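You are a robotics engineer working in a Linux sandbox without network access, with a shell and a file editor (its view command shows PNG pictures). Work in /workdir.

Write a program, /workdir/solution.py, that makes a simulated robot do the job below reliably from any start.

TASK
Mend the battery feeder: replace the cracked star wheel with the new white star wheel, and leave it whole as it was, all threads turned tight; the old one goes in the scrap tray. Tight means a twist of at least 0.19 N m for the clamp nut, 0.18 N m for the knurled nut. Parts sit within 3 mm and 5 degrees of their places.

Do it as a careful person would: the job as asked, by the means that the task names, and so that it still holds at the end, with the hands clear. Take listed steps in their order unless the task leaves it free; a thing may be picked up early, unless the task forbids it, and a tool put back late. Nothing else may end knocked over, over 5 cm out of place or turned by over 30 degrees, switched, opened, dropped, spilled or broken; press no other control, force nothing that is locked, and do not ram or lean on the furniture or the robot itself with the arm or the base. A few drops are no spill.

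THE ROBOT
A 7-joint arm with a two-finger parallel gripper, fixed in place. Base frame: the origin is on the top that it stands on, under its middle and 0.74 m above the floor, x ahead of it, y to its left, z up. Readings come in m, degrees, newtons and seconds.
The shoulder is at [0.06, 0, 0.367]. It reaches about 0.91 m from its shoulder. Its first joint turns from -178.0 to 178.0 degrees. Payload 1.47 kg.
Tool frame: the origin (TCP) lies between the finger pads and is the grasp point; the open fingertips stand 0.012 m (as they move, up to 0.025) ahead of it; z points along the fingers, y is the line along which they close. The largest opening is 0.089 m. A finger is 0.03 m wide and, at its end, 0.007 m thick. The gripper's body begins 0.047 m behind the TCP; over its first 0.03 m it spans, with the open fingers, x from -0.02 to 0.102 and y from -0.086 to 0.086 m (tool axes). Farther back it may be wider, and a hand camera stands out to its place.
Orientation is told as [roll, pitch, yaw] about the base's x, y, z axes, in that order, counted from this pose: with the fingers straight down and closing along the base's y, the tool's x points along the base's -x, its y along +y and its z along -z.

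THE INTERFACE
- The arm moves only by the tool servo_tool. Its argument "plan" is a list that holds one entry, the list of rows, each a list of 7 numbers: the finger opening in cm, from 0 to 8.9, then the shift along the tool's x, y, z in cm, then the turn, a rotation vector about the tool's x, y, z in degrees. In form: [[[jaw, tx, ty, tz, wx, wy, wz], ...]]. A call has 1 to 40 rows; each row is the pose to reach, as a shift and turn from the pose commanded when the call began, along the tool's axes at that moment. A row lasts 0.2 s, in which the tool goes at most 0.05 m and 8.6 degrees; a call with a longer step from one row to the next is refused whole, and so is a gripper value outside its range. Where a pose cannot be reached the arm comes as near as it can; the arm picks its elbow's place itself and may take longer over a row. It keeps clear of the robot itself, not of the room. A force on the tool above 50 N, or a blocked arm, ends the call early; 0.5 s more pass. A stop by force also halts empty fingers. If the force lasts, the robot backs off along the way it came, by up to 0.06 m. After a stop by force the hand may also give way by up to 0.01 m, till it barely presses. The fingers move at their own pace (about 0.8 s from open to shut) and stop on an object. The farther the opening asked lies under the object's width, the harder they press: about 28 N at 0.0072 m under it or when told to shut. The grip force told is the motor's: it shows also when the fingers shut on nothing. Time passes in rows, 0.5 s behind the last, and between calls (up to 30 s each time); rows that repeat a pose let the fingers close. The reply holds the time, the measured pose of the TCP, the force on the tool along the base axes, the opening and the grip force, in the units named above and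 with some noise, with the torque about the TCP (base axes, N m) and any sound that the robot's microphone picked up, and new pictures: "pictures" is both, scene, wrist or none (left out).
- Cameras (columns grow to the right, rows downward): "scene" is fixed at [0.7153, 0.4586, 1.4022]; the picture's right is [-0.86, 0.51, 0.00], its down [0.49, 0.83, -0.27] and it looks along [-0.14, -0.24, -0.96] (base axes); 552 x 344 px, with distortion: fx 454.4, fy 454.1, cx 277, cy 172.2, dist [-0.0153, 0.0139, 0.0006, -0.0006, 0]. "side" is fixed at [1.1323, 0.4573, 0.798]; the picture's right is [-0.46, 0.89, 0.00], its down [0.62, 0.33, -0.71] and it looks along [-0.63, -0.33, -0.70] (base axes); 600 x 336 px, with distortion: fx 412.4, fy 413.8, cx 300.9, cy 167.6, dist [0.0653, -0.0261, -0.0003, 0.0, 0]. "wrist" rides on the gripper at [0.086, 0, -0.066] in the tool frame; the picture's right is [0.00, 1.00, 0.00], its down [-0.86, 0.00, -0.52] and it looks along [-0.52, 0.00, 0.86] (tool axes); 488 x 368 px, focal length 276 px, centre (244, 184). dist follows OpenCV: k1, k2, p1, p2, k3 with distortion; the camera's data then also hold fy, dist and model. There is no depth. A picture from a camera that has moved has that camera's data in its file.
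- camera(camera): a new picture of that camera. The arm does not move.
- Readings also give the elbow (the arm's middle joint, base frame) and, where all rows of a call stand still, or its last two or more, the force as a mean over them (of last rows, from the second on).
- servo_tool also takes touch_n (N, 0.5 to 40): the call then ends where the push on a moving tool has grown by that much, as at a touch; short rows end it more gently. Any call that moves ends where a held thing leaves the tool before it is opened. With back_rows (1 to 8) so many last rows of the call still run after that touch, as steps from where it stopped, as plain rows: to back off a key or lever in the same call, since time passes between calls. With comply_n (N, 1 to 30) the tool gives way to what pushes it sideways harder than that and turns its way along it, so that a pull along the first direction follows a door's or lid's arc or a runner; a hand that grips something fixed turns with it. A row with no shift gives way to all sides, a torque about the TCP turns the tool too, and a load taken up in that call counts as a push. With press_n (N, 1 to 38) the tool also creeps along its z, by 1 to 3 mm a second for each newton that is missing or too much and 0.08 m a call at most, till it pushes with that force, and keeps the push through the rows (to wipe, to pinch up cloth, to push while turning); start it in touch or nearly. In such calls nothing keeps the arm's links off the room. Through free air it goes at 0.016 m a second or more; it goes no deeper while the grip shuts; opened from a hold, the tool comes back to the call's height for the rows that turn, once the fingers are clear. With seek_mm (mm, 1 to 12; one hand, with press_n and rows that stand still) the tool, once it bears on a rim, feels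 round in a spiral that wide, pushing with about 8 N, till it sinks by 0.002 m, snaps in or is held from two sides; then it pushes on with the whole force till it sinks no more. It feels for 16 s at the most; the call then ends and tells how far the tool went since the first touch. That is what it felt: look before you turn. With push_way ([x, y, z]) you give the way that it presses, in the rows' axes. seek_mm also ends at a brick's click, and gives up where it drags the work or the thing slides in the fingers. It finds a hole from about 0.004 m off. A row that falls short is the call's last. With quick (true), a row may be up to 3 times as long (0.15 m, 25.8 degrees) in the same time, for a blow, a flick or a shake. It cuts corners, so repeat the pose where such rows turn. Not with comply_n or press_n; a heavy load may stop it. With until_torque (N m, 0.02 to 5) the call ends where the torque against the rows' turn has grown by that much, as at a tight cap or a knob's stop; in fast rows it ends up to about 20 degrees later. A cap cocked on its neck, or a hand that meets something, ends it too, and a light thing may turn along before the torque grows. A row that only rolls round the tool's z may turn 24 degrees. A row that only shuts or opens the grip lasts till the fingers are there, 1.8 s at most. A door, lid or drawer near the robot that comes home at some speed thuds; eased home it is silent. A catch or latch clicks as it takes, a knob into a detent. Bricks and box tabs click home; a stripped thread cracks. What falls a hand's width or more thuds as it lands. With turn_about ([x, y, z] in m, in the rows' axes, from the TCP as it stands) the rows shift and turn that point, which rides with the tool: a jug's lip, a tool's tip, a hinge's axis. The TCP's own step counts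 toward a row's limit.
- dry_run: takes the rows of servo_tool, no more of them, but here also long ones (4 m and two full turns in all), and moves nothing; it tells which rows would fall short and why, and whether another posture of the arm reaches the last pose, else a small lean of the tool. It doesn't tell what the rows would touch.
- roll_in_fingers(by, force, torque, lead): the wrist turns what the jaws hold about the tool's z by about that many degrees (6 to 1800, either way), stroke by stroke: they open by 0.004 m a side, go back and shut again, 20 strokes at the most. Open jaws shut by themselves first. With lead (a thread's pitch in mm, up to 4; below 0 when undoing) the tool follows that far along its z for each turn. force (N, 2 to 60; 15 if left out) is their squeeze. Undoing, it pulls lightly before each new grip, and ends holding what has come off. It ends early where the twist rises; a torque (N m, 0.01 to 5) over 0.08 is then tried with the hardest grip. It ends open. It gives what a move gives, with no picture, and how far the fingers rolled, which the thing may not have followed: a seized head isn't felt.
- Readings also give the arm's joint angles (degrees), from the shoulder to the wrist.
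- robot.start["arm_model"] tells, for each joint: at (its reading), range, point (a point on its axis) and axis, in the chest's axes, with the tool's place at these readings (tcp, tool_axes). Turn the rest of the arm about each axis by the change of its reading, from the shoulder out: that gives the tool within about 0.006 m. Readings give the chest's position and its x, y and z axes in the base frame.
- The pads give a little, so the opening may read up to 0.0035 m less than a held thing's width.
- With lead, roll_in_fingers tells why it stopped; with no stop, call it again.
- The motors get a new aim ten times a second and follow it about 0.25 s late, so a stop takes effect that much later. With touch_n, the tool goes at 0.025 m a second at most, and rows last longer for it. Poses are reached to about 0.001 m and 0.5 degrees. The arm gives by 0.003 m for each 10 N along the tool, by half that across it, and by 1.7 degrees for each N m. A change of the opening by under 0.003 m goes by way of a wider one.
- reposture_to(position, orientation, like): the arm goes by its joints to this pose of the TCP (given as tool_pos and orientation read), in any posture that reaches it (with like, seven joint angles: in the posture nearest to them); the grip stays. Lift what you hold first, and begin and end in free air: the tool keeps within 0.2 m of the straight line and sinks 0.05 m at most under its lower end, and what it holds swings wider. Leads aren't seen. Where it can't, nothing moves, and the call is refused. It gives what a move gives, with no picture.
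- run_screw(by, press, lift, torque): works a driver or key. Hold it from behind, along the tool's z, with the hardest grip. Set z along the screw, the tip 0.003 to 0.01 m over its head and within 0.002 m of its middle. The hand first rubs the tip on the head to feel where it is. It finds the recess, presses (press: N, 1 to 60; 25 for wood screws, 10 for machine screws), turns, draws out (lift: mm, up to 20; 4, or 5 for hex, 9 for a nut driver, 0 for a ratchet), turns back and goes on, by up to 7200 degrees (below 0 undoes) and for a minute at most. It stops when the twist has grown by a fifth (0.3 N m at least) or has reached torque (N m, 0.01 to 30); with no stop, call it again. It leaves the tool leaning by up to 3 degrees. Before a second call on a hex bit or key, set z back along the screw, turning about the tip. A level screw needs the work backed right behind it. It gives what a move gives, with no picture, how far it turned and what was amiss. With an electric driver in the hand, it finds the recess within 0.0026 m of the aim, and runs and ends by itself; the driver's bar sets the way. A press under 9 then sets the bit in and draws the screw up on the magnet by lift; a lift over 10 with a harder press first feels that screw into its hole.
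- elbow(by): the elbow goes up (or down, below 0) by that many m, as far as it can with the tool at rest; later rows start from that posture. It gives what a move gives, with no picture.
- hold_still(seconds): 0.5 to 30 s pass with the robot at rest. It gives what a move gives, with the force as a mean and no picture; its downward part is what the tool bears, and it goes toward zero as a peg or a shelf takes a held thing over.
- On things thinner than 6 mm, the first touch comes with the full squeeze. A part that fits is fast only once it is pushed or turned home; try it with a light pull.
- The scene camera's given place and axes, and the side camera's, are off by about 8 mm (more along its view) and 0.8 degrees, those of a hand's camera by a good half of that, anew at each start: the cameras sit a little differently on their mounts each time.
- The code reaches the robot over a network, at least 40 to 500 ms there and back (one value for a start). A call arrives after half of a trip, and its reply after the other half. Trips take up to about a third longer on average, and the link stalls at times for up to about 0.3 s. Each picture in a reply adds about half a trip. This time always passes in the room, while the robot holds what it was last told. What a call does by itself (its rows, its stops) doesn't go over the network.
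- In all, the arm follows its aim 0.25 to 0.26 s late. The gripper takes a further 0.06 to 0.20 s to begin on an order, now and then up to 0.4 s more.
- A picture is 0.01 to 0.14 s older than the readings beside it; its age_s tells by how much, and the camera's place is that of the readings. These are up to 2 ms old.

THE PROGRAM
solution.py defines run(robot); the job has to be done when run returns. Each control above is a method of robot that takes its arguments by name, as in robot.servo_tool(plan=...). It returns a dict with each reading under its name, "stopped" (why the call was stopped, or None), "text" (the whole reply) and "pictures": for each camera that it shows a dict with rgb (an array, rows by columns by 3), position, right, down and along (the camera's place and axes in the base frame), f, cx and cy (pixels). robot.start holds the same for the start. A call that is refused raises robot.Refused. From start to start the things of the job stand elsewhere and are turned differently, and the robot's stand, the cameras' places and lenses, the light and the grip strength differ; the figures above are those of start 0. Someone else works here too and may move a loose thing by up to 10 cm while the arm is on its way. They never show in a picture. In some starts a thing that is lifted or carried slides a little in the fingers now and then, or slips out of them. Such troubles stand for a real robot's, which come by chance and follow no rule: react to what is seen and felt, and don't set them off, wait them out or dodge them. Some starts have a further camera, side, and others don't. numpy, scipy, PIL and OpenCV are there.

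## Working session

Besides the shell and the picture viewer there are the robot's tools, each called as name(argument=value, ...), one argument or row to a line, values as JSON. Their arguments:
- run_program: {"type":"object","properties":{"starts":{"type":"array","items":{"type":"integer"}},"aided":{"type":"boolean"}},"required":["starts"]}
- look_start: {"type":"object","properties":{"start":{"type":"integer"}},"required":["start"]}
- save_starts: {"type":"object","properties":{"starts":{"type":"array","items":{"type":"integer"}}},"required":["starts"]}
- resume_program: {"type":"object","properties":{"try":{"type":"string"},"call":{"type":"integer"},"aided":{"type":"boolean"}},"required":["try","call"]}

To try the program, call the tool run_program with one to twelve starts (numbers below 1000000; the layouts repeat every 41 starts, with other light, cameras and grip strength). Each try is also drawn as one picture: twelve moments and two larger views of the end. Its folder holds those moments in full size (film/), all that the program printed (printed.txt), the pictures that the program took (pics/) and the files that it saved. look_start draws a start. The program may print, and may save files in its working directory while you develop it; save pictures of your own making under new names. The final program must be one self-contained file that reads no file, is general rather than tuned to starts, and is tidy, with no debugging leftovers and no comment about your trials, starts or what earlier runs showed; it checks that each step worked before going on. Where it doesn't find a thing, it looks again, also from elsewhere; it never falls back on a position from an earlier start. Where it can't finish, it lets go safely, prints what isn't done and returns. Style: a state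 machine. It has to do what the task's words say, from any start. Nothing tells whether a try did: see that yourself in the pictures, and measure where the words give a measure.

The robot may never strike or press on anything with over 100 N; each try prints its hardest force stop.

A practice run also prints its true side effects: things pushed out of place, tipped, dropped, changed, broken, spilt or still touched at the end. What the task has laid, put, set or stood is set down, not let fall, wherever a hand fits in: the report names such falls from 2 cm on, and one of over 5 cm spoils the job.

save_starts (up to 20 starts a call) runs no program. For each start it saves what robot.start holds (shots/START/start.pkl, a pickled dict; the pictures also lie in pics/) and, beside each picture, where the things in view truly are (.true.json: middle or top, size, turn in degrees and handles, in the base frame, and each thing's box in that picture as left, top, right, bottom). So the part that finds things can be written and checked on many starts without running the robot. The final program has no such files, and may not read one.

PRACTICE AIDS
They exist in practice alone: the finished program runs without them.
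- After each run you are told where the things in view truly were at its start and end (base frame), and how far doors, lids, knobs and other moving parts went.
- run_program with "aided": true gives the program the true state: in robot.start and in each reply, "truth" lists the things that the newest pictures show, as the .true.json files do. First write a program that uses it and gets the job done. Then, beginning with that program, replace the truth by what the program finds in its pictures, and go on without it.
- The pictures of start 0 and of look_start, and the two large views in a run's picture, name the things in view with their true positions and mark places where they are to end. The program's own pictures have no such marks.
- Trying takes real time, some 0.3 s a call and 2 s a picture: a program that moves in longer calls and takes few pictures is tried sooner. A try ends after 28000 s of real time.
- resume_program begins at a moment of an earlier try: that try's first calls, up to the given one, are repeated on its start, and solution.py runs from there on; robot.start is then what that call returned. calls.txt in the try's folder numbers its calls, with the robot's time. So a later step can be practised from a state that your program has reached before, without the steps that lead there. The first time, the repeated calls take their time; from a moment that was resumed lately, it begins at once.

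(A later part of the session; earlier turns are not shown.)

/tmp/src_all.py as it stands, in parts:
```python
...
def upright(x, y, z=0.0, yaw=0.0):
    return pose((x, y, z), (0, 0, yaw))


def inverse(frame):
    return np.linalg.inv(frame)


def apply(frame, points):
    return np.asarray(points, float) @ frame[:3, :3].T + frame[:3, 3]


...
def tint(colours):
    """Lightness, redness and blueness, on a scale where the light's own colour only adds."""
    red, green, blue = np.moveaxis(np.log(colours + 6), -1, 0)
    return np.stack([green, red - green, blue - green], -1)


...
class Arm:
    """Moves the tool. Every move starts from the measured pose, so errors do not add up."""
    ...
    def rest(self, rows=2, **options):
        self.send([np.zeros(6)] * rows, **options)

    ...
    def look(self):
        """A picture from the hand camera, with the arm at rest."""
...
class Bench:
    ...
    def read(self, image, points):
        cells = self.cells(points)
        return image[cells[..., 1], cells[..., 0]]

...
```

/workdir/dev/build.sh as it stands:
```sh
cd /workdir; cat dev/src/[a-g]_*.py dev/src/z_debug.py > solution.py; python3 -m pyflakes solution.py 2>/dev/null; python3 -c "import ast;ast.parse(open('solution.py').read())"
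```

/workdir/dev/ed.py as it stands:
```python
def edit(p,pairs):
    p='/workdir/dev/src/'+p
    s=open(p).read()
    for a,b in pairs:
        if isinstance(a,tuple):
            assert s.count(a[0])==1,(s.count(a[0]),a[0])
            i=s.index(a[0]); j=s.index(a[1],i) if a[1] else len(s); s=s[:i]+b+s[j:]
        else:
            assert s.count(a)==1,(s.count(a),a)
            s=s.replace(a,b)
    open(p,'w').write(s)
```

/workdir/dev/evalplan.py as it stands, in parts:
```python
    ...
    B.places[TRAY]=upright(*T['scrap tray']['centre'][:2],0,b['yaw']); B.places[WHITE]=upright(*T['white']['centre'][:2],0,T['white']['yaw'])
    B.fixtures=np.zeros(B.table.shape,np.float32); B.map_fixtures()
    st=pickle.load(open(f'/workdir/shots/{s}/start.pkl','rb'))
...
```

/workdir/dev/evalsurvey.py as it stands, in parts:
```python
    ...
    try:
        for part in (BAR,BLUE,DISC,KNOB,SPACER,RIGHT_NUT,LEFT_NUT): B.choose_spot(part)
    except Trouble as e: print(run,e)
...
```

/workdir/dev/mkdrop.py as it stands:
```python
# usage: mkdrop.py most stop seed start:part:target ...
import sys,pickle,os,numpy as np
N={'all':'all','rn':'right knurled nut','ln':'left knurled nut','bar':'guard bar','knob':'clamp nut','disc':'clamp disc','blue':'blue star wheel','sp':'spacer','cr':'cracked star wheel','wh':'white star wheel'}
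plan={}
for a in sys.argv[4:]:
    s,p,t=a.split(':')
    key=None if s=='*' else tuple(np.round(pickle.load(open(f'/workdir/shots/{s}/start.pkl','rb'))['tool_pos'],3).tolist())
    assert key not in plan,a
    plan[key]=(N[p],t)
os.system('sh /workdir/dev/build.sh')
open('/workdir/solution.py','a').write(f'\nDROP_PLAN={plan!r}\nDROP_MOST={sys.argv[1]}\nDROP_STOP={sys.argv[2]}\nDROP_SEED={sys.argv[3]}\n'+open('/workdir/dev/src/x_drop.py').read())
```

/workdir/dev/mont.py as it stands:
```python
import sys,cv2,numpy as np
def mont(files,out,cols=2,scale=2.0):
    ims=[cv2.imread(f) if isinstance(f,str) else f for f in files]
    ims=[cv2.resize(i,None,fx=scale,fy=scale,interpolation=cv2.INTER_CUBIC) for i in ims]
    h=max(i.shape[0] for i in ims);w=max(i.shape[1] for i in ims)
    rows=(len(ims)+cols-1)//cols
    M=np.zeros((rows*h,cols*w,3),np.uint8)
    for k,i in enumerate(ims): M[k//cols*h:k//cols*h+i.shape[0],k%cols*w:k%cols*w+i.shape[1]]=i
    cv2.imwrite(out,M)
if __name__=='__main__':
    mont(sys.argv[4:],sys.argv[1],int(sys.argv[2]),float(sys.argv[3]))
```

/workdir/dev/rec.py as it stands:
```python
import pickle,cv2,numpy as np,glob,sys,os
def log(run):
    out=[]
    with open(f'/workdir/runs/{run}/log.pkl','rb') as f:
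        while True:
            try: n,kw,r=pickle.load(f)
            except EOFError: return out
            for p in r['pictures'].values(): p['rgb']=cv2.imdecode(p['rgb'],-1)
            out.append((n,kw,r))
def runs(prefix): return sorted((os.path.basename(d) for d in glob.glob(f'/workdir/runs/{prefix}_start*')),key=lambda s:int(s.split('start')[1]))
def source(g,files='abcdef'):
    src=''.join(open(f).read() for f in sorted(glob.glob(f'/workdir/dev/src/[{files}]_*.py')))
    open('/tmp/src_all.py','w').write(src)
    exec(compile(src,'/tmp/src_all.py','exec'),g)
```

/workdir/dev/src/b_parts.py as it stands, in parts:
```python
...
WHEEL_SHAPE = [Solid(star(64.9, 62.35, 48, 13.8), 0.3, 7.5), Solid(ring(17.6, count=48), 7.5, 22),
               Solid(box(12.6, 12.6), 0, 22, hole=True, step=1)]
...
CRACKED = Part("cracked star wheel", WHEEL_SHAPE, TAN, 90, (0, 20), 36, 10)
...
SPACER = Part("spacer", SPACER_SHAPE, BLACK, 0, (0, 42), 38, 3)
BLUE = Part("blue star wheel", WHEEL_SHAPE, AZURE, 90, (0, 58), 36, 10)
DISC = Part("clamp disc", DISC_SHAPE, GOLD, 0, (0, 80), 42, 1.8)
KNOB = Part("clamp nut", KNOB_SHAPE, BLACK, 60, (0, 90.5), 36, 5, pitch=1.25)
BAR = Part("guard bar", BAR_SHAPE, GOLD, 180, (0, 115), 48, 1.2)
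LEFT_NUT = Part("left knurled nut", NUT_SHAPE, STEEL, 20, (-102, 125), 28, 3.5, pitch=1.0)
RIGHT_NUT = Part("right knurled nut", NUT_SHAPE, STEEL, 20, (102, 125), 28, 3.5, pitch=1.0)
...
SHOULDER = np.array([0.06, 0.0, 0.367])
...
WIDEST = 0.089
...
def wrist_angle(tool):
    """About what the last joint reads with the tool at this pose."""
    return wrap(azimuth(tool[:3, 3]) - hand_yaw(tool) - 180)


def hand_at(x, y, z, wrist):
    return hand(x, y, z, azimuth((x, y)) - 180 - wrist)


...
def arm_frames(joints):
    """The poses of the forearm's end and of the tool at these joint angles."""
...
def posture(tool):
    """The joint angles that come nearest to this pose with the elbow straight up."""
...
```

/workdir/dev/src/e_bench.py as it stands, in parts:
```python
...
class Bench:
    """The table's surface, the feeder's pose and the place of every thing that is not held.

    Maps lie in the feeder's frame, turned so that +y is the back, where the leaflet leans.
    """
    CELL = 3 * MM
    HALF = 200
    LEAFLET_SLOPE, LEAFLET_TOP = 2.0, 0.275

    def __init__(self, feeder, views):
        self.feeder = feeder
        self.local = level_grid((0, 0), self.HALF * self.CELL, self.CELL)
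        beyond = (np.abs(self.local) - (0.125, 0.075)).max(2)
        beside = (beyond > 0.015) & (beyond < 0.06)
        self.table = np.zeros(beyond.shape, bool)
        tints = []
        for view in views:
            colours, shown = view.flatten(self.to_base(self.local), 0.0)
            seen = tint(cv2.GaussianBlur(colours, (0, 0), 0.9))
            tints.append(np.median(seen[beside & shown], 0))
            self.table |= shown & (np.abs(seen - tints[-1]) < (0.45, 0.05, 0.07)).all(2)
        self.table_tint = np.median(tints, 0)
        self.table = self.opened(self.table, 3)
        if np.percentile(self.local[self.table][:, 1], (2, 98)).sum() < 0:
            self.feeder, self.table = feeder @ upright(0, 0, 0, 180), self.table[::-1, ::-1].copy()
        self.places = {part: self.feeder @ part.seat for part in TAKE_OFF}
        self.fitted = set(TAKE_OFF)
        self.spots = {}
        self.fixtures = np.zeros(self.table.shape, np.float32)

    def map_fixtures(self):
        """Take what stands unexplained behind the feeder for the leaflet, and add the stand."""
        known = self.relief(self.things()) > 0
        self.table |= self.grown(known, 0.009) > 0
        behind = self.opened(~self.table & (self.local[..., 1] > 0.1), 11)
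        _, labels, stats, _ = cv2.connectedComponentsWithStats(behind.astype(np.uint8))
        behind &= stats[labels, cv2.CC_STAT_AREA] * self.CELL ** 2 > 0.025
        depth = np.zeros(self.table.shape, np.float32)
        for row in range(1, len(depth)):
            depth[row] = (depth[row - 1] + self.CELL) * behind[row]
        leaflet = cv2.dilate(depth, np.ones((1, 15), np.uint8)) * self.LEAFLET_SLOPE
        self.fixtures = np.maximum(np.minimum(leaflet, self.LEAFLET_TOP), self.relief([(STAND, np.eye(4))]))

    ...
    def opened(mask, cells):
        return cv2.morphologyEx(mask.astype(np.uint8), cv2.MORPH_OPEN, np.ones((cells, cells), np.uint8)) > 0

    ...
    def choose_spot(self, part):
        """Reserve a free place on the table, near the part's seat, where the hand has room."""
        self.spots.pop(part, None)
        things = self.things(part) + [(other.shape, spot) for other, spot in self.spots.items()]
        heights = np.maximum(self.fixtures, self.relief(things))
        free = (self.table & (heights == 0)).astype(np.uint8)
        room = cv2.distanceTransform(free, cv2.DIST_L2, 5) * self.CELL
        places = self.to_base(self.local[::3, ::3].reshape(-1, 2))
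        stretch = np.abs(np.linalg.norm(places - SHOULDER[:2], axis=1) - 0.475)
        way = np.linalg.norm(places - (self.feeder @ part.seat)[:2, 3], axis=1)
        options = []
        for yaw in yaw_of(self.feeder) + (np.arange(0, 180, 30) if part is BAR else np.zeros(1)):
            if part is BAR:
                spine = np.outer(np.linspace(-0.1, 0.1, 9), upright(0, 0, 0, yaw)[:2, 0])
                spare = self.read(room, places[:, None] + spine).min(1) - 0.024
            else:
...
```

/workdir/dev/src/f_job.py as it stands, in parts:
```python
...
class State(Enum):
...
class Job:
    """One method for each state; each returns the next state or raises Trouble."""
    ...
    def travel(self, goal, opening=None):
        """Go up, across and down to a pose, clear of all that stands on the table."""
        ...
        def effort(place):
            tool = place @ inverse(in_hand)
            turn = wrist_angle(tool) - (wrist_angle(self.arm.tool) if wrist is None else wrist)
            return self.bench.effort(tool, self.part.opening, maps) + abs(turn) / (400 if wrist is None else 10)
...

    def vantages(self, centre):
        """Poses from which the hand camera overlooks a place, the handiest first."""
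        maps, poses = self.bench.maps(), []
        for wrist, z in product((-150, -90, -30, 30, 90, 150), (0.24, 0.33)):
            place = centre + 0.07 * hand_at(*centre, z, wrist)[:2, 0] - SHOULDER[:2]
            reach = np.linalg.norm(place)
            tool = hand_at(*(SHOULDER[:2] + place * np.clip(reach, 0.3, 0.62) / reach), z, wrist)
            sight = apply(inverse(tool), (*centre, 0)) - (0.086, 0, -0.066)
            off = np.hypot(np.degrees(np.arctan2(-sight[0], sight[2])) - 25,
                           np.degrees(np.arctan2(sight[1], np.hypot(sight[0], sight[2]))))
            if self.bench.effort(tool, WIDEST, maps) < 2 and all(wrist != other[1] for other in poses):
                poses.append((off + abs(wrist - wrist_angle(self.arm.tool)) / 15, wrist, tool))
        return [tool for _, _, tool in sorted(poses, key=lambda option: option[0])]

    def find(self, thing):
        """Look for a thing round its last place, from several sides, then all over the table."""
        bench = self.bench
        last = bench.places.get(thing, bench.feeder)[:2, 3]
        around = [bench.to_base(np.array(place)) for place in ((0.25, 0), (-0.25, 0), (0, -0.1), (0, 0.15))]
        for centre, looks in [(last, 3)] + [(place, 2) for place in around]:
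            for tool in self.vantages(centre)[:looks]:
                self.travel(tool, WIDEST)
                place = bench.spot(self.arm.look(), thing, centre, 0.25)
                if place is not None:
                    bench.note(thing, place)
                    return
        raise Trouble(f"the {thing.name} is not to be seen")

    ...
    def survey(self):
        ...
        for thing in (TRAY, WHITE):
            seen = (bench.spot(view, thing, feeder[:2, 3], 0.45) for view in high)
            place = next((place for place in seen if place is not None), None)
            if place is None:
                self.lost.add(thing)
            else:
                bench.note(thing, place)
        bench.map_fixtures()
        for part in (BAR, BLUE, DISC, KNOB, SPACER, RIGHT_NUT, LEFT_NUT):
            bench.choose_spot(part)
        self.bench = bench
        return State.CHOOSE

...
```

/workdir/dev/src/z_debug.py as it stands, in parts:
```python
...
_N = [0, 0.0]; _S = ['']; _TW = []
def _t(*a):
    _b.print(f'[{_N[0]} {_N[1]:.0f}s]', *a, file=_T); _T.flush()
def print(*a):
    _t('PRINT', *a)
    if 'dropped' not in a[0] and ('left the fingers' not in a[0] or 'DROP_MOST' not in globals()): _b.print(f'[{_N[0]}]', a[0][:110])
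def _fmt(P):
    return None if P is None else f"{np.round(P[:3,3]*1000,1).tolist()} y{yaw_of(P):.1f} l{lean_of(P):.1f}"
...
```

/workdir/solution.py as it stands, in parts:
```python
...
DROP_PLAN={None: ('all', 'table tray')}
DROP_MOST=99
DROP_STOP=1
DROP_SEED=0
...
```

View /workdir/runs/020_start23/film.png

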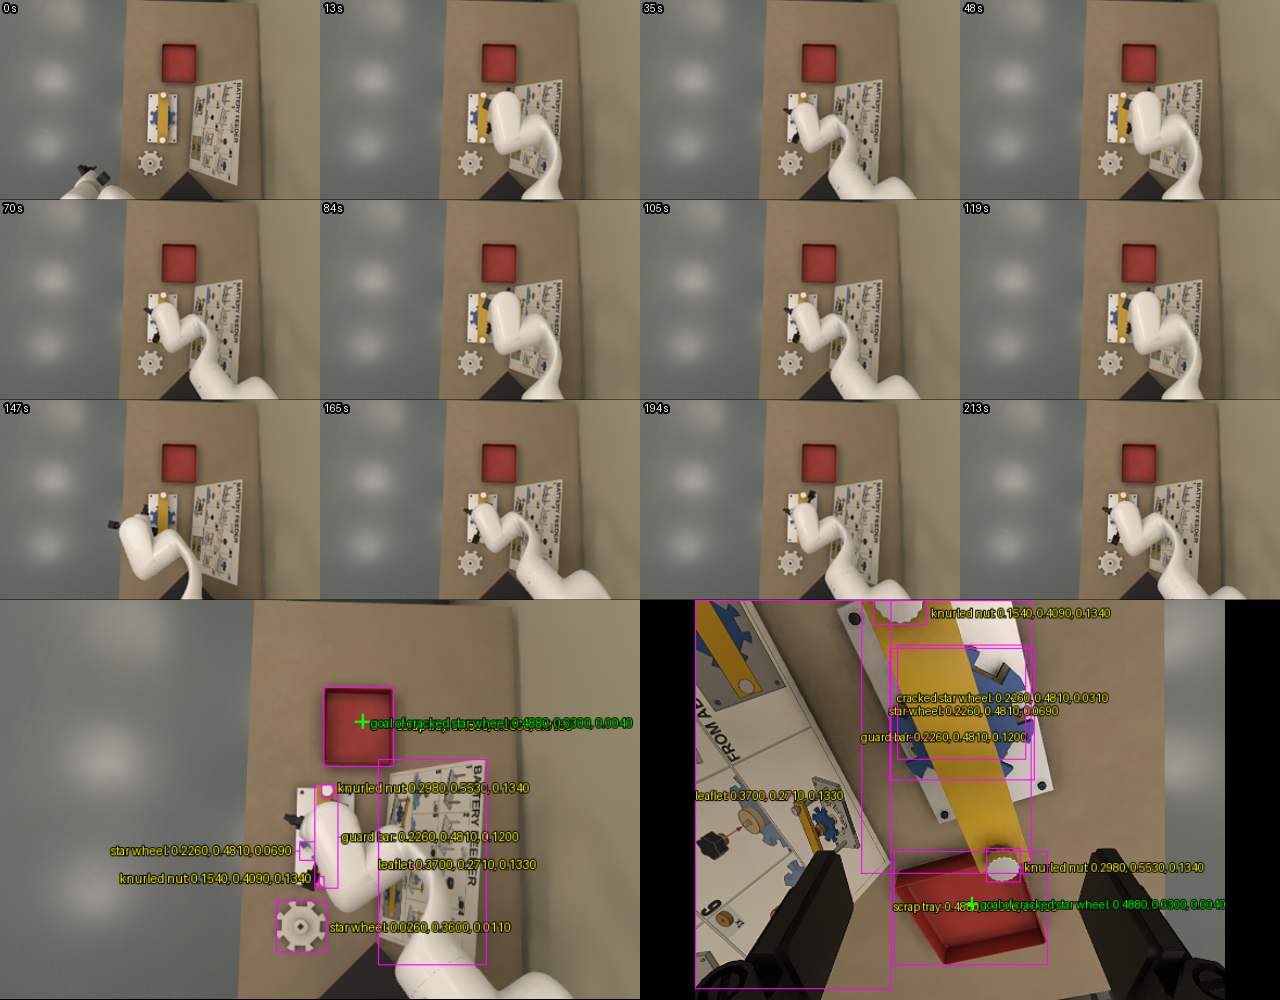

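```bash
cd /workdir && python3 dev/evalsurvey.py 020_start23 020_start28 020_start27 && cat dev/layouts.py && (python3 dev/evalplan.py 0 > /tmp/p0.txt 2>&1 & python3 dev/evalplan.py 1 > /tmp/p1.txt 2>&1; wait; cat /tmp/p0.txt /tmp/p1.txt | cut -c1-250)
```

```text
020_start23 there is no room to put the blue star wheel down
import sys,json,glob; sys.path.insert(0,'/workdir/dev')
import rec; rec.source(globals(),'ab')
def layout(s):
    T={}
    for f in glob.glob(f'/workdir/shots/{s}/**/*.true.json',recursive=True):
        d=json.load(open(f))
        for t in (d if isinstance(d,list) else d['things']):
            n=t['name']
            if n=='star wheel': n='white' if t['centre'][2]<0.02 else 'blue'
            if 'centre' in t: T[n]=t
            else: T.setdefault(n,{**t,'centre':t['top']})
    return T
if __name__=='__main__':
  for s in range(40):
    T=layout(s); b=T['guard bar']; F=upright(*b['centre'][:2],0,b['yaw'])
    if apply(inverse(F),T['scrap tray']['centre'])[0]>0: F=F@upright(0,0,0,180)
    loc=lambda p:np.round(apply(inverse(F),p)[:2],2).tolist(); r=lambda n:round(float(np.linalg.norm(np.array(T[n]['centre'][:2])-SHOULDER[:2])),3) if n in T else None
    print(s,'robot',loc(SHOULDER),'yaw',round(yaw_of(F)),'r feeder',r('guard bar'),'white',r('white'),loc(T['white']['centre']) if 'white' in T else None,'tray',r('scrap tray'))
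0 2.8 ['cracked>tray t12 e0.1/0.3']
2 3.2 ['cracked>tray t32 e0.4/0.8']
4 3.3 ['cracked>tray t32 e0.9/0.8']
6 4.1 ['cracked>tray t32 e0.5/1.7']
8 7.0 ['cracked>tray t32 e0.5/1.6']
10 3.5 ['cracked>tray t12 e0.1/0.4']
12 2.8 ['cracked>tray t32 e0.4/0.7']
14 2.8 ['cracked>tray t32 e0.4/0.7']
16 3.8 ['cracked>tray t32 e0.7/1.1']
18 4.8 ['cracked>tray t12 e0.0/0.1', 'white s>seat t-12 e0.1/0.2']
20 3.1 ['white s>seat t-22 e0.1/0.3']
22 2.9 ['cracked>tray t32 e0.4/0.8']
24 2.8 ['cracked>tray t32 e1.0/0.4']
26 2.8 ['cracked>tray t22 e0.0/0.4', 'white s>seat t-12 e2.1/0.5']
28 4.0 ['blue st>table t-12 e0.1/0.4', 'cracked>tray t22 e0.0/0.3', 'blue st>seat t-12 e0.0/0.2']
30 4.0 ['cracked>tray t12 e0.0/0.4']
32 3.5 ['white s>seat t-22 e2.7/0.4']
34 5.7 ['guard b>table t8 e0.0/2.5', 'cracked>tray t32 e0.9/1.0', 'guard b>seat t8 e2.0/0.5']
36 3.4 ['white s>seat t32 e1.0/1.1']
38 2.9 ['cracked>tray t32 e0.5/1.8', 'white s>seat t-12 e0.5/0.3']
1 3.7 ['cracked>tray t22 e0.2/1.7']
3 3.8 ['cracked>tray t22 e0.1/0.4', 'white s>seat t-12 e0.7/0.4']
5 3.2 ['white s>seat t22 e0.5/0.9']
7 3.2 ['cracked>tray t22 e0.2/1.7']
9 6.9 ['cracked>tray t32 e0.5/1.8']
11 2.5 []
13 11.5 ['cracked>tray t22 e0.0/0.4']
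15 4.4 ['cracked>tray t22 e0.4/1.1']
17 4.3 ['cracked>tray t32 e0.9/1.0']
19 2.5 []
21 2.8 ['cracked>tray t22 e0.8/0.9', 'white s>seat t-12 e0.0/0.3']
23 4.3 ['blue st>table t-12 e0.1/0.3', 'cracked>tray t22 e0.0/0.2', 'blue st>seat t-12 e0.0/0.1']
25 3.9 []
27 5.8 ['cracked>tray t32 e1.0/0.7']
29 3.6 ['cracked>tray t32 e0.5/1.6']
31 3.3 ['cracked>tray t32 e0.9/0.9']
33 2.9 ['cracked>tray t32 e0.9/0.9', 'white s>seat t0 e2.2/0.1']
35 4.3 ['cracked>tray t12 e0.0/0.2', 'white s>seat t12 e2.7/0.6']
37 2.7 []
39 2.9 ['cracked>tray t-12 e0.1/0.2', 'white s>seat t32 e0.5/1.1']
```

View /workdir/v/m.png

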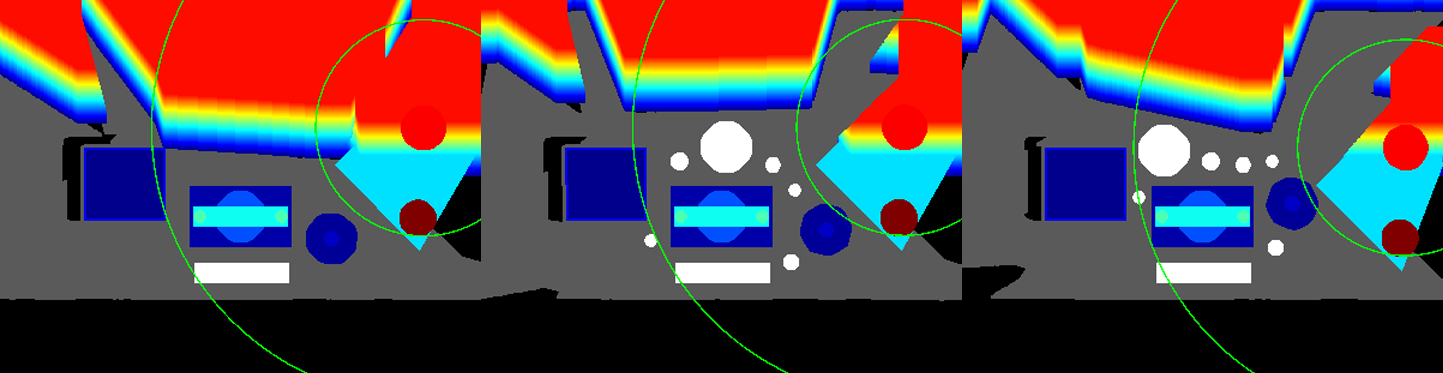

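```bash
cd /workdir && grep -l "left the fingers" runs/01[0-9]_*/trace.txt | tr '\n' ' '; echo; ls -d runs/01[3-9]_* | wc -l; cat > dev/slips.py <<'E'
import sys,re,glob; sys.path.insert(0,'/workdir/dev')
from rec import *
for f in sorted(glob.glob('/workdir/runs/0*/trace.txt')):
    run=f.split('/')[-2]
    if int(run[:3])<int(sys.argv[1]): continue
    t=open(f).read()
    if 'DROPPED' in t: continue
    for m in re.finditer(r'\[(\d+) \d+s\] PRINT Trouble: the (.*) has left the fingers',t):
        i=int(m.group(1)); L=log(run)
        j=i
        while not (L[j][2]['width']>0.02 and L[j][2]['finger_force']>5): j-=1
        k=j
        while L[k][2]['width']>0.02 and L[k][2]['finger_force']>5: k-=1
        print(run,m.group(2),'call',i,L[j+1][0],'grip t',L[k+1][2]['time'],L[k+1][2]['tool_pos'],'-> t',L[j+1][2]['time'],L[j+1][2]['tool_pos'],str(L[j+1][2]['stopped'])[:70])
E
python3 dev/slips.py 10
```

```text
runs/015_start35/trace.txt runs/017_start20/trace.txt runs/018_start10/trace.txt runs/018_start38/trace.txt runs/018_start7/trace.txt 
46
015_start35 guard bar call 373 servo_tool grip t 781.3 [0.0539, 0.578, 0.0263] -> t 785.0 [0.0538, 0.5779, 0.1794] stopped in row 5: the held thing left the tool; the commanded pose is 
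017_start20 guard bar call 376 servo_tool grip t 702.7 [0.4467, 0.2713, 0.0265] -> t 706.0 [0.4467, 0.2721, 0.1804] stopped in row 5: the held thing left the tool; the commanded pose is 
017_start20 right knurled nut call 461 reposture_to grip t 855.9 [0.3304, 0.001, 0.0282] -> t 861.1 [0.3445, 0.0534, 0.185] the held thing left the tool; the commanded pose is now the measured o
018_start10 blue star wheel call 288 servo_tool grip t 649.8 [0.7142, 0.2361, 0.0346] -> t 651.5 [0.7142, 0.2362, 0.0545] None
018_start38 right knurled nut call 51 reposture_to grip t 120.5 [0.1181, 0.5159, 0.16] -> t 131.3 [-0.0334, 0.5417, 0.2091] the held thing left the tool; the commanded pose is now the measured o
018_start7 clamp disc call 317 servo_tool grip t 641.8 [0.6628, 0.0899, 0.0254] -> t 643.9 [0.6618, 0.0896, 0.0445] stopped in row 3: the held thing left the tool; the commanded pose is 
```

```bash
cd /workdir && python3 - <<'E'
import sys; sys.path.insert(0,'dev')
from rec import *
L=log('020_start27')
r=[r for n,kw,r in L if n=='camera' and kw['camera']=='scene'][-1]
for t in r['truth']: print(t)
from mont import mont
ims=[]
for run in ('020_start22','020_start25','020_start27','020_start29'):
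    L=log(run)
    ims+=[r['pictures']['wrist']['rgb'][...,::-1] for n,kw,r in L if 'wrist' in r['pictures']][-2:]
mont(ims,'v/m.png',3,1.0)
E
```

```text
{'name': 'star wheel', 'centre': [0.162, 0.299, 0.011], 'size': [0.125, 0.125, 0.022], 'yaw': -109.0, 'tilt': 0, 'foot_top_z': [0.0, 0.022]}
{'name': 'spacer ring', 'centre': [0.26, 0.465, 0.036], 'size': [0.038, 0.036, 0.016], 'yaw': -153.0, 'tilt': 0, 'foot_top_z': [0.028, 0.044]}
{'name': 'star wheel', 'centre': [0.402, 0.455, 0.028], 'size': [0.125, 0.125, 0.022], 'yaw': -120.0, 'tilt': 16, 'foot_top_z': [-0.002, 0.057]}
{'name': 'clamp disc', 'centre': [0.363, 0.39, 0.005], 'size': [0.042, 0.04, 0.01], 'yaw': -133.0, 'tilt': 0, 'foot_top_z': [0.0, 0.01]}
{'name': 'guard bar', 'centre': [0.216, 0.552, 0.012], 'size': [0.236, 0.048, 0.01], 'yaw': -129.0, 'tilt': 168, 'foot_top_z': [0.0, 0.025]}
{'name': 'clamp nut', 'centre': [0.313, 0.213, 0.018], 'size': [0.036, 0.036, 0.022], 'yaw': -10.0, 'tilt': 90, 'foot_top_z': [-0.005, 0.04]}
{'name': 'knurled nut', 'centre': [0.538, 0.465, 0.013], 'size': [0.028, 0.028, 0.019], 'yaw': 39.0, 'tilt': 90, 'foot_top_z': [-0.004, 0.03]}
{'name': 'knurled nut', 'centre': [0.4, 0.288, 0.013], 'size': [0.028, 0.028, 0.019], 'yaw': -23.0, 'tilt': 90, 'foot_top_z': [-0.004, 0.03]}
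{'name': 'cracked star wheel', 'centre': [0.297, 0.481, 0.031], 'size': [0.125, 0.125, 0.022], 'yaw': -136.0, 'tilt': 0, 'foot_top_z': [0.02, 0.042]}
{'name': 'scrap tray', 'top': [0.559, 0.63, 0.004], 'size': [0.194, 0.174], 'yaw': -135.0}
{'name': 'scrap tray', 'centre': [0.559, 0.63, 0.018], 'size': [0.2, 0.18, 0.035], 'yaw': -135.0, 'tilt': 0, 'foot_top_z': [0.0, 0.035]}
{'name': 'leaflet', 'centre': [0.563, 0.266, 0.133], 'size': [0.42, 0.193, 0.265], 'yaw': -147.0, 'tilt': 0, 'foot_top_z': [0.0, 0.265]}
```

View /workdir/v/m.png

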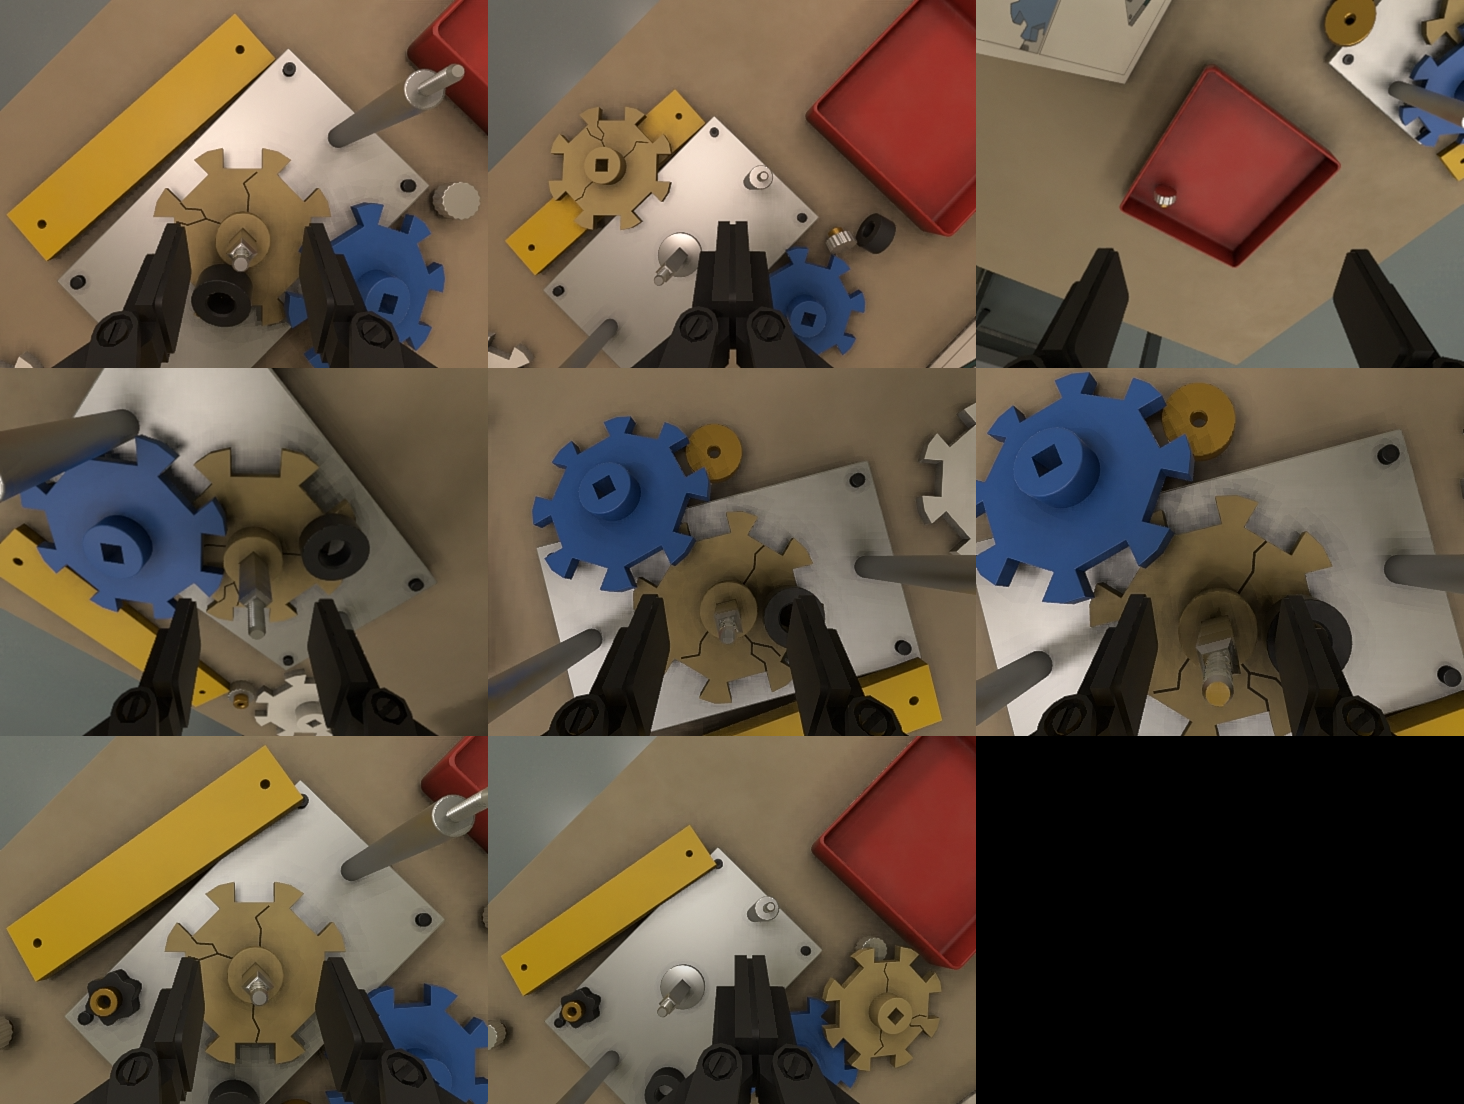

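```bash
cd /workdir && python3 - <<'E'
import sys; sys.path.insert(0,'dev')
from ed import edit
edit('e_bench.py',[
('''        free = (self.table & (heights == 0)).astype(np.uint8)
        room = cv2.distanceTransform(free, cv2.DIST_L2, 5) * self.CELL
''','''        free, firm = (cv2.distanceTransform(mask.astype(np.uint8), cv2.DIST_L2, 5) * self.CELL
                      for mask in (heights == 0, self.table))
        room = np.minimum(free, firm + self.OVERHANG * (part.shape is WHEEL_SHAPE))
'''),
('''    LEAFLET_SLOPE, LEAFLET_TOP = 2.0, 0.275
''','''    LEAFLET_SLOPE, LEAFLET_TOP = 2.0, 0.275
    OVERHANG = 0.025    # a wheel may come this much nearer to the table's edge than to a thing
'''),
])
edit('f_job.py',[
('for part in (BAR, BLUE, DISC, KNOB, SPACER, RIGHT_NUT, LEFT_NUT):','for part in (BLUE, BAR, DISC, KNOB, SPACER, RIGHT_NUT, LEFT_NUT):'),
(('    def vantages(self, centre):','    def find(self'),'''    def vantages(self, centre, heights=(0.24, 0.33)):
        """Poses from which the hand camera overlooks a place, the handiest first."""
        maps, poses = self.bench.maps(), []
        for wrist, z in product((-150, -90, -30, 30, 90, 150), heights):
            place = centre + (0.45 * z - 0.05) * hand_at(*centre, z, wrist)[:2, 0] - SHOULDER[:2]
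            reach = np.linalg.norm(place)
            tool = hand_at(*(SHOULDER[:2] + place * np.clip(reach, 0.3, 0.72 - 0.35 * z) / reach), z, wrist)
            sight = apply(inverse(tool), (*centre, 0)) - (0.086, 0, -0.066)
            off = np.hypot(np.degrees(np.arctan2(-sight[0], sight[2])) - 25,
                           np.degrees(np.arctan2(sight[1], np.hypot(sight[0], sight[2]))))
            if self.bench.effort(tool, WIDEST, maps) < 2 and all(wrist != other[1] for other in poses):
                poses.append((off + abs(wrist - wrist_angle(self.arm.tool)) / 15, wrist, tool))
        return [tool for _, _, tool in sorted(poses, key=lambda option: option[0])]

'''),
])
E
sed -i 's/(BAR,BLUE,DISC/(BLUE,BAR,DISC/' dev/evalsurvey.py; sed -i 's/(BAR, BLUE, DISC/(BLUE, BAR, DISC/' dev/evalplan.py
python3 dev/evalsurvey.py 020_start23 020_start28 020_start27 020_start22 020_start25 020_start29 018_start24 018_start38 018_start2
```

```text
(no output)
```

View /workdir/v/m.png

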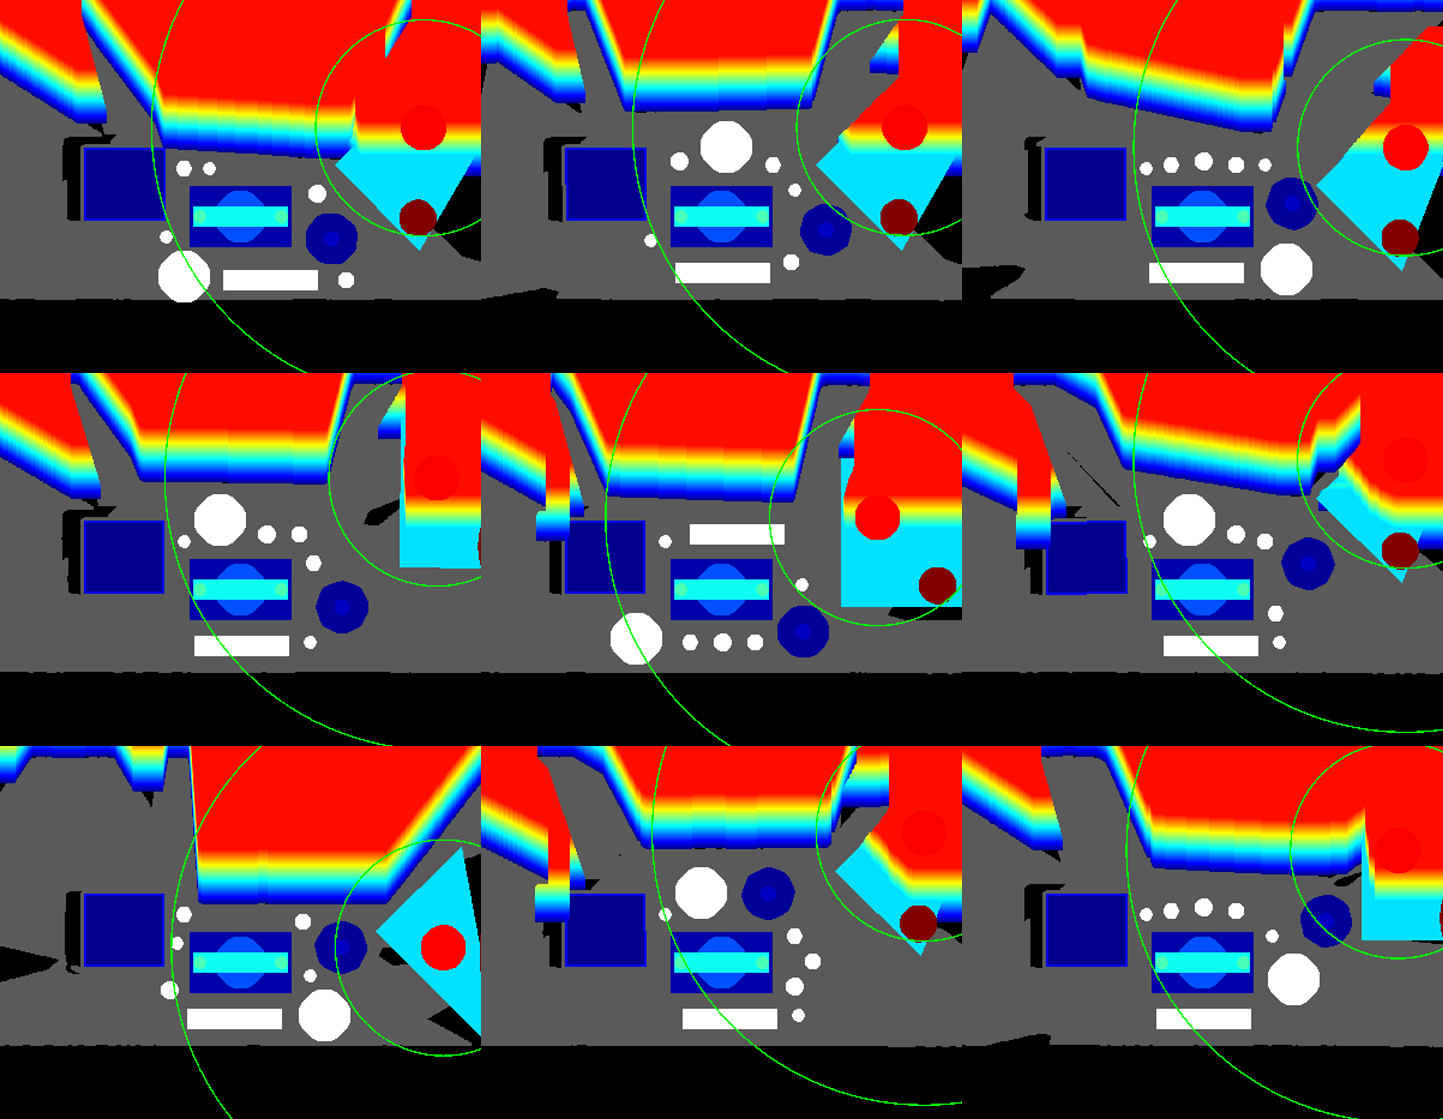

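```bash
cd /workdir && python3 - <<'E'
import sys; sys.path.insert(0,'dev')
from ed import edit
edit('e_bench.py',[
('''        self.table = np.zeros(beyond.shape, bool)
        tints = []
''','''        self.table, self.seen = np.zeros((2, *beyond.shape), bool)
        tints = []
'''),
('''            seen = tint(cv2.GaussianBlur(colours, (0, 0), 0.9))
            tints.append(np.median(seen[beside & shown], 0))
            self.table |= shown & (np.abs(seen - tints[-1]) < (0.45, 0.05, 0.07)).all(2)
''','''            tinted = tint(cv2.GaussianBlur(colours, (0, 0), 0.9))
            tints.append(np.median(tinted[beside & shown], 0))
            self.table |= shown & (np.abs(tinted - tints[-1]) < (0.45, 0.05, 0.07)).all(2)
            self.seen |= shown
'''),
('''            self.feeder, self.table = feeder @ upright(0, 0, 0, 180), self.table[::-1, ::-1].copy()
''','''            self.feeder = feeder @ upright(0, 0, 0, 180)
            self.table, self.seen = np.flip([self.table, self.seen], (1, 2)).copy()
'''),
('self.opened(~self.table & (self.local[..., 1] > 0.1), 11)','self.opened(self.seen & ~self.table & (self.local[..., 1] > 0.1), 11)'),
])
E
sed -i 's/B.fixtures=np.zeros/B.seen=np.ones(B.table.shape,bool); B.fixtures=np.zeros/' dev/evalplan.py
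python3 dev/evalsurvey.py 020_start23 020_start28 020_start27 020_start22 020_start25 020_start29 018_start24 018_start38 018_start2
cat > dev/src/x_drop.py <<'E'


# ---- practice: let a part fall in mid-carry
_travel = Job.travel; _swing = Arm.swing; _D = dict(n=0, job=None, rng=None, end=False)
_PLAN = DROP_PLAN
def _tr(self, goal, opening=None):
    if _D['rng'] is None:
        seed = int(abs(self.robot.start['tool_pos'][0] * 1e4 + self.robot.start['tool_pos'][1] * 1e6)); _D['rng'] = np.random.default_rng(seed + DROP_SEED)
        key = tuple(np.round(self.robot.start['tool_pos'], 3).tolist())
        _D['part'], _D['target'] = _PLAN.get(key, _PLAN.get(None)); _D['done'] = set()
    _D['job'] = self if (self.in_hand is not None and (_D['part'] == 'all' or self.part.name in _D['part']) and self.target in _D['target']
                         and _D['n'] < DROP_MOST and self.part not in _D['done']) else None
    return _travel(self, goal, opening)
def _sw(self, goal, like=None, halvings=2):
    job = _D['job']
    if job is None: return _swing(self, goal, like, halvings)
    _D['job'] = None; _D['n'] += 1; _D['done'].add(job.part)
    a, b = self.tool[:3, 3], goal[:3, 3]; n = np.linalg.norm(b - a)
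    share = _D['rng'].uniform(0.0, 0.85)
    mid = self.joints + share * (posture(goal) - self.joints)
    _swing(self, arm_frames(mid)[1], mid)
    way = inverse(self.tool)[:3, :3] @ (b - a) / n * _D['rng'].uniform(0, 0.02)
    rows = [[0, *(100 * way), 0, 0, 0]] + [[100 * job.part.opening, *(100 * way * i), 0, 0, 0] for i in (2, 3, 4)]
    rows += [rows[-1]] * 5
    self.reading = self.robot.servo_tool(plan=[np.array(rows, float).tolist()]); self.rest(10)
    _t('DROPPED', job.part.name, 'at', _fmt(inverse(job.bench.feeder) @ self.tool))
    print('dropped', job.part.name)
Job.travel = _tr; Arm.swing = _sw
_search = Job.search
def _truth(job):
    seen = {}
    for name in job.robot.start['pictures']:
        for t in job.robot.camera(camera=name).get('truth', []):
            if 'centre' in t: seen[t['name'], tuple(t['centre'])] = t
    return seen
def _se(self):
    if DROP_STOP == 2 and _D['n']:       # collect views only
        part = next(iter(self.lost)); bench = self.bench; last = bench.places.pop(part)[:2, 3]
        far = []; seen = {}
        for tool in self.vantages(last)[:3]:
            self.travel(tool, WIDEST); self.arm.look(); far.append(_N[0])
            seen.update({(t['name'], tuple(t['centre'])): t for t in self.arm.reading['truth'] if 'centre' in t})
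        seen.update(_truth(self))
        name = {'spacer': 'spacer ring'}.get(part.name, part.name if part in (CRACKED, DISC, KNOB, BAR) else ' '.join(part.name.split()[1:]))
        same = [p for q, p in bench.places.items() if q.shape is part.shape]
        new = [t for t in seen.values() if t['name'] == name and all(np.linalg.norm(apply(p, (0, 0, 0.01)) - t['centre']) > 0.012 for p in same)]
        if new and new[0]['centre'][2] > -0.01:
            t = new[0]; close = []
            centre = np.array(t['centre'][:2]) + _D['rng'].normal(0, 0.006, 2)
            for tool in self.vantages(centre, 0.7 * part.radius + np.array([0.1, 0.16, 0.22]))[:3]:
                self.travel(tool, WIDEST); self.arm.look(); close.append(_N[0])
            with open('samples.pkl', 'ab') as f: _pickle.dump(dict(part=part.name, truth=t, far=far, close=close, last=last, centre=centre), f)
            bench.places[part] = upright(*t['centre'][:2], max(0, t['centre'][2] - 0.01), t['yaw'])
        self.lost.clear(); self.troubles.clear()
        return State.DONE if self.part is CRACKED else State.CHOOSE
    try: r = _search(self)
    except Trouble:
        if DROP_STOP: return State.DONE
        raise
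    return r
Job.search = _se
E
python3 dev/mkdrop.py 99 2 0 '*:all:table tray'
```

```text
(no output)
```

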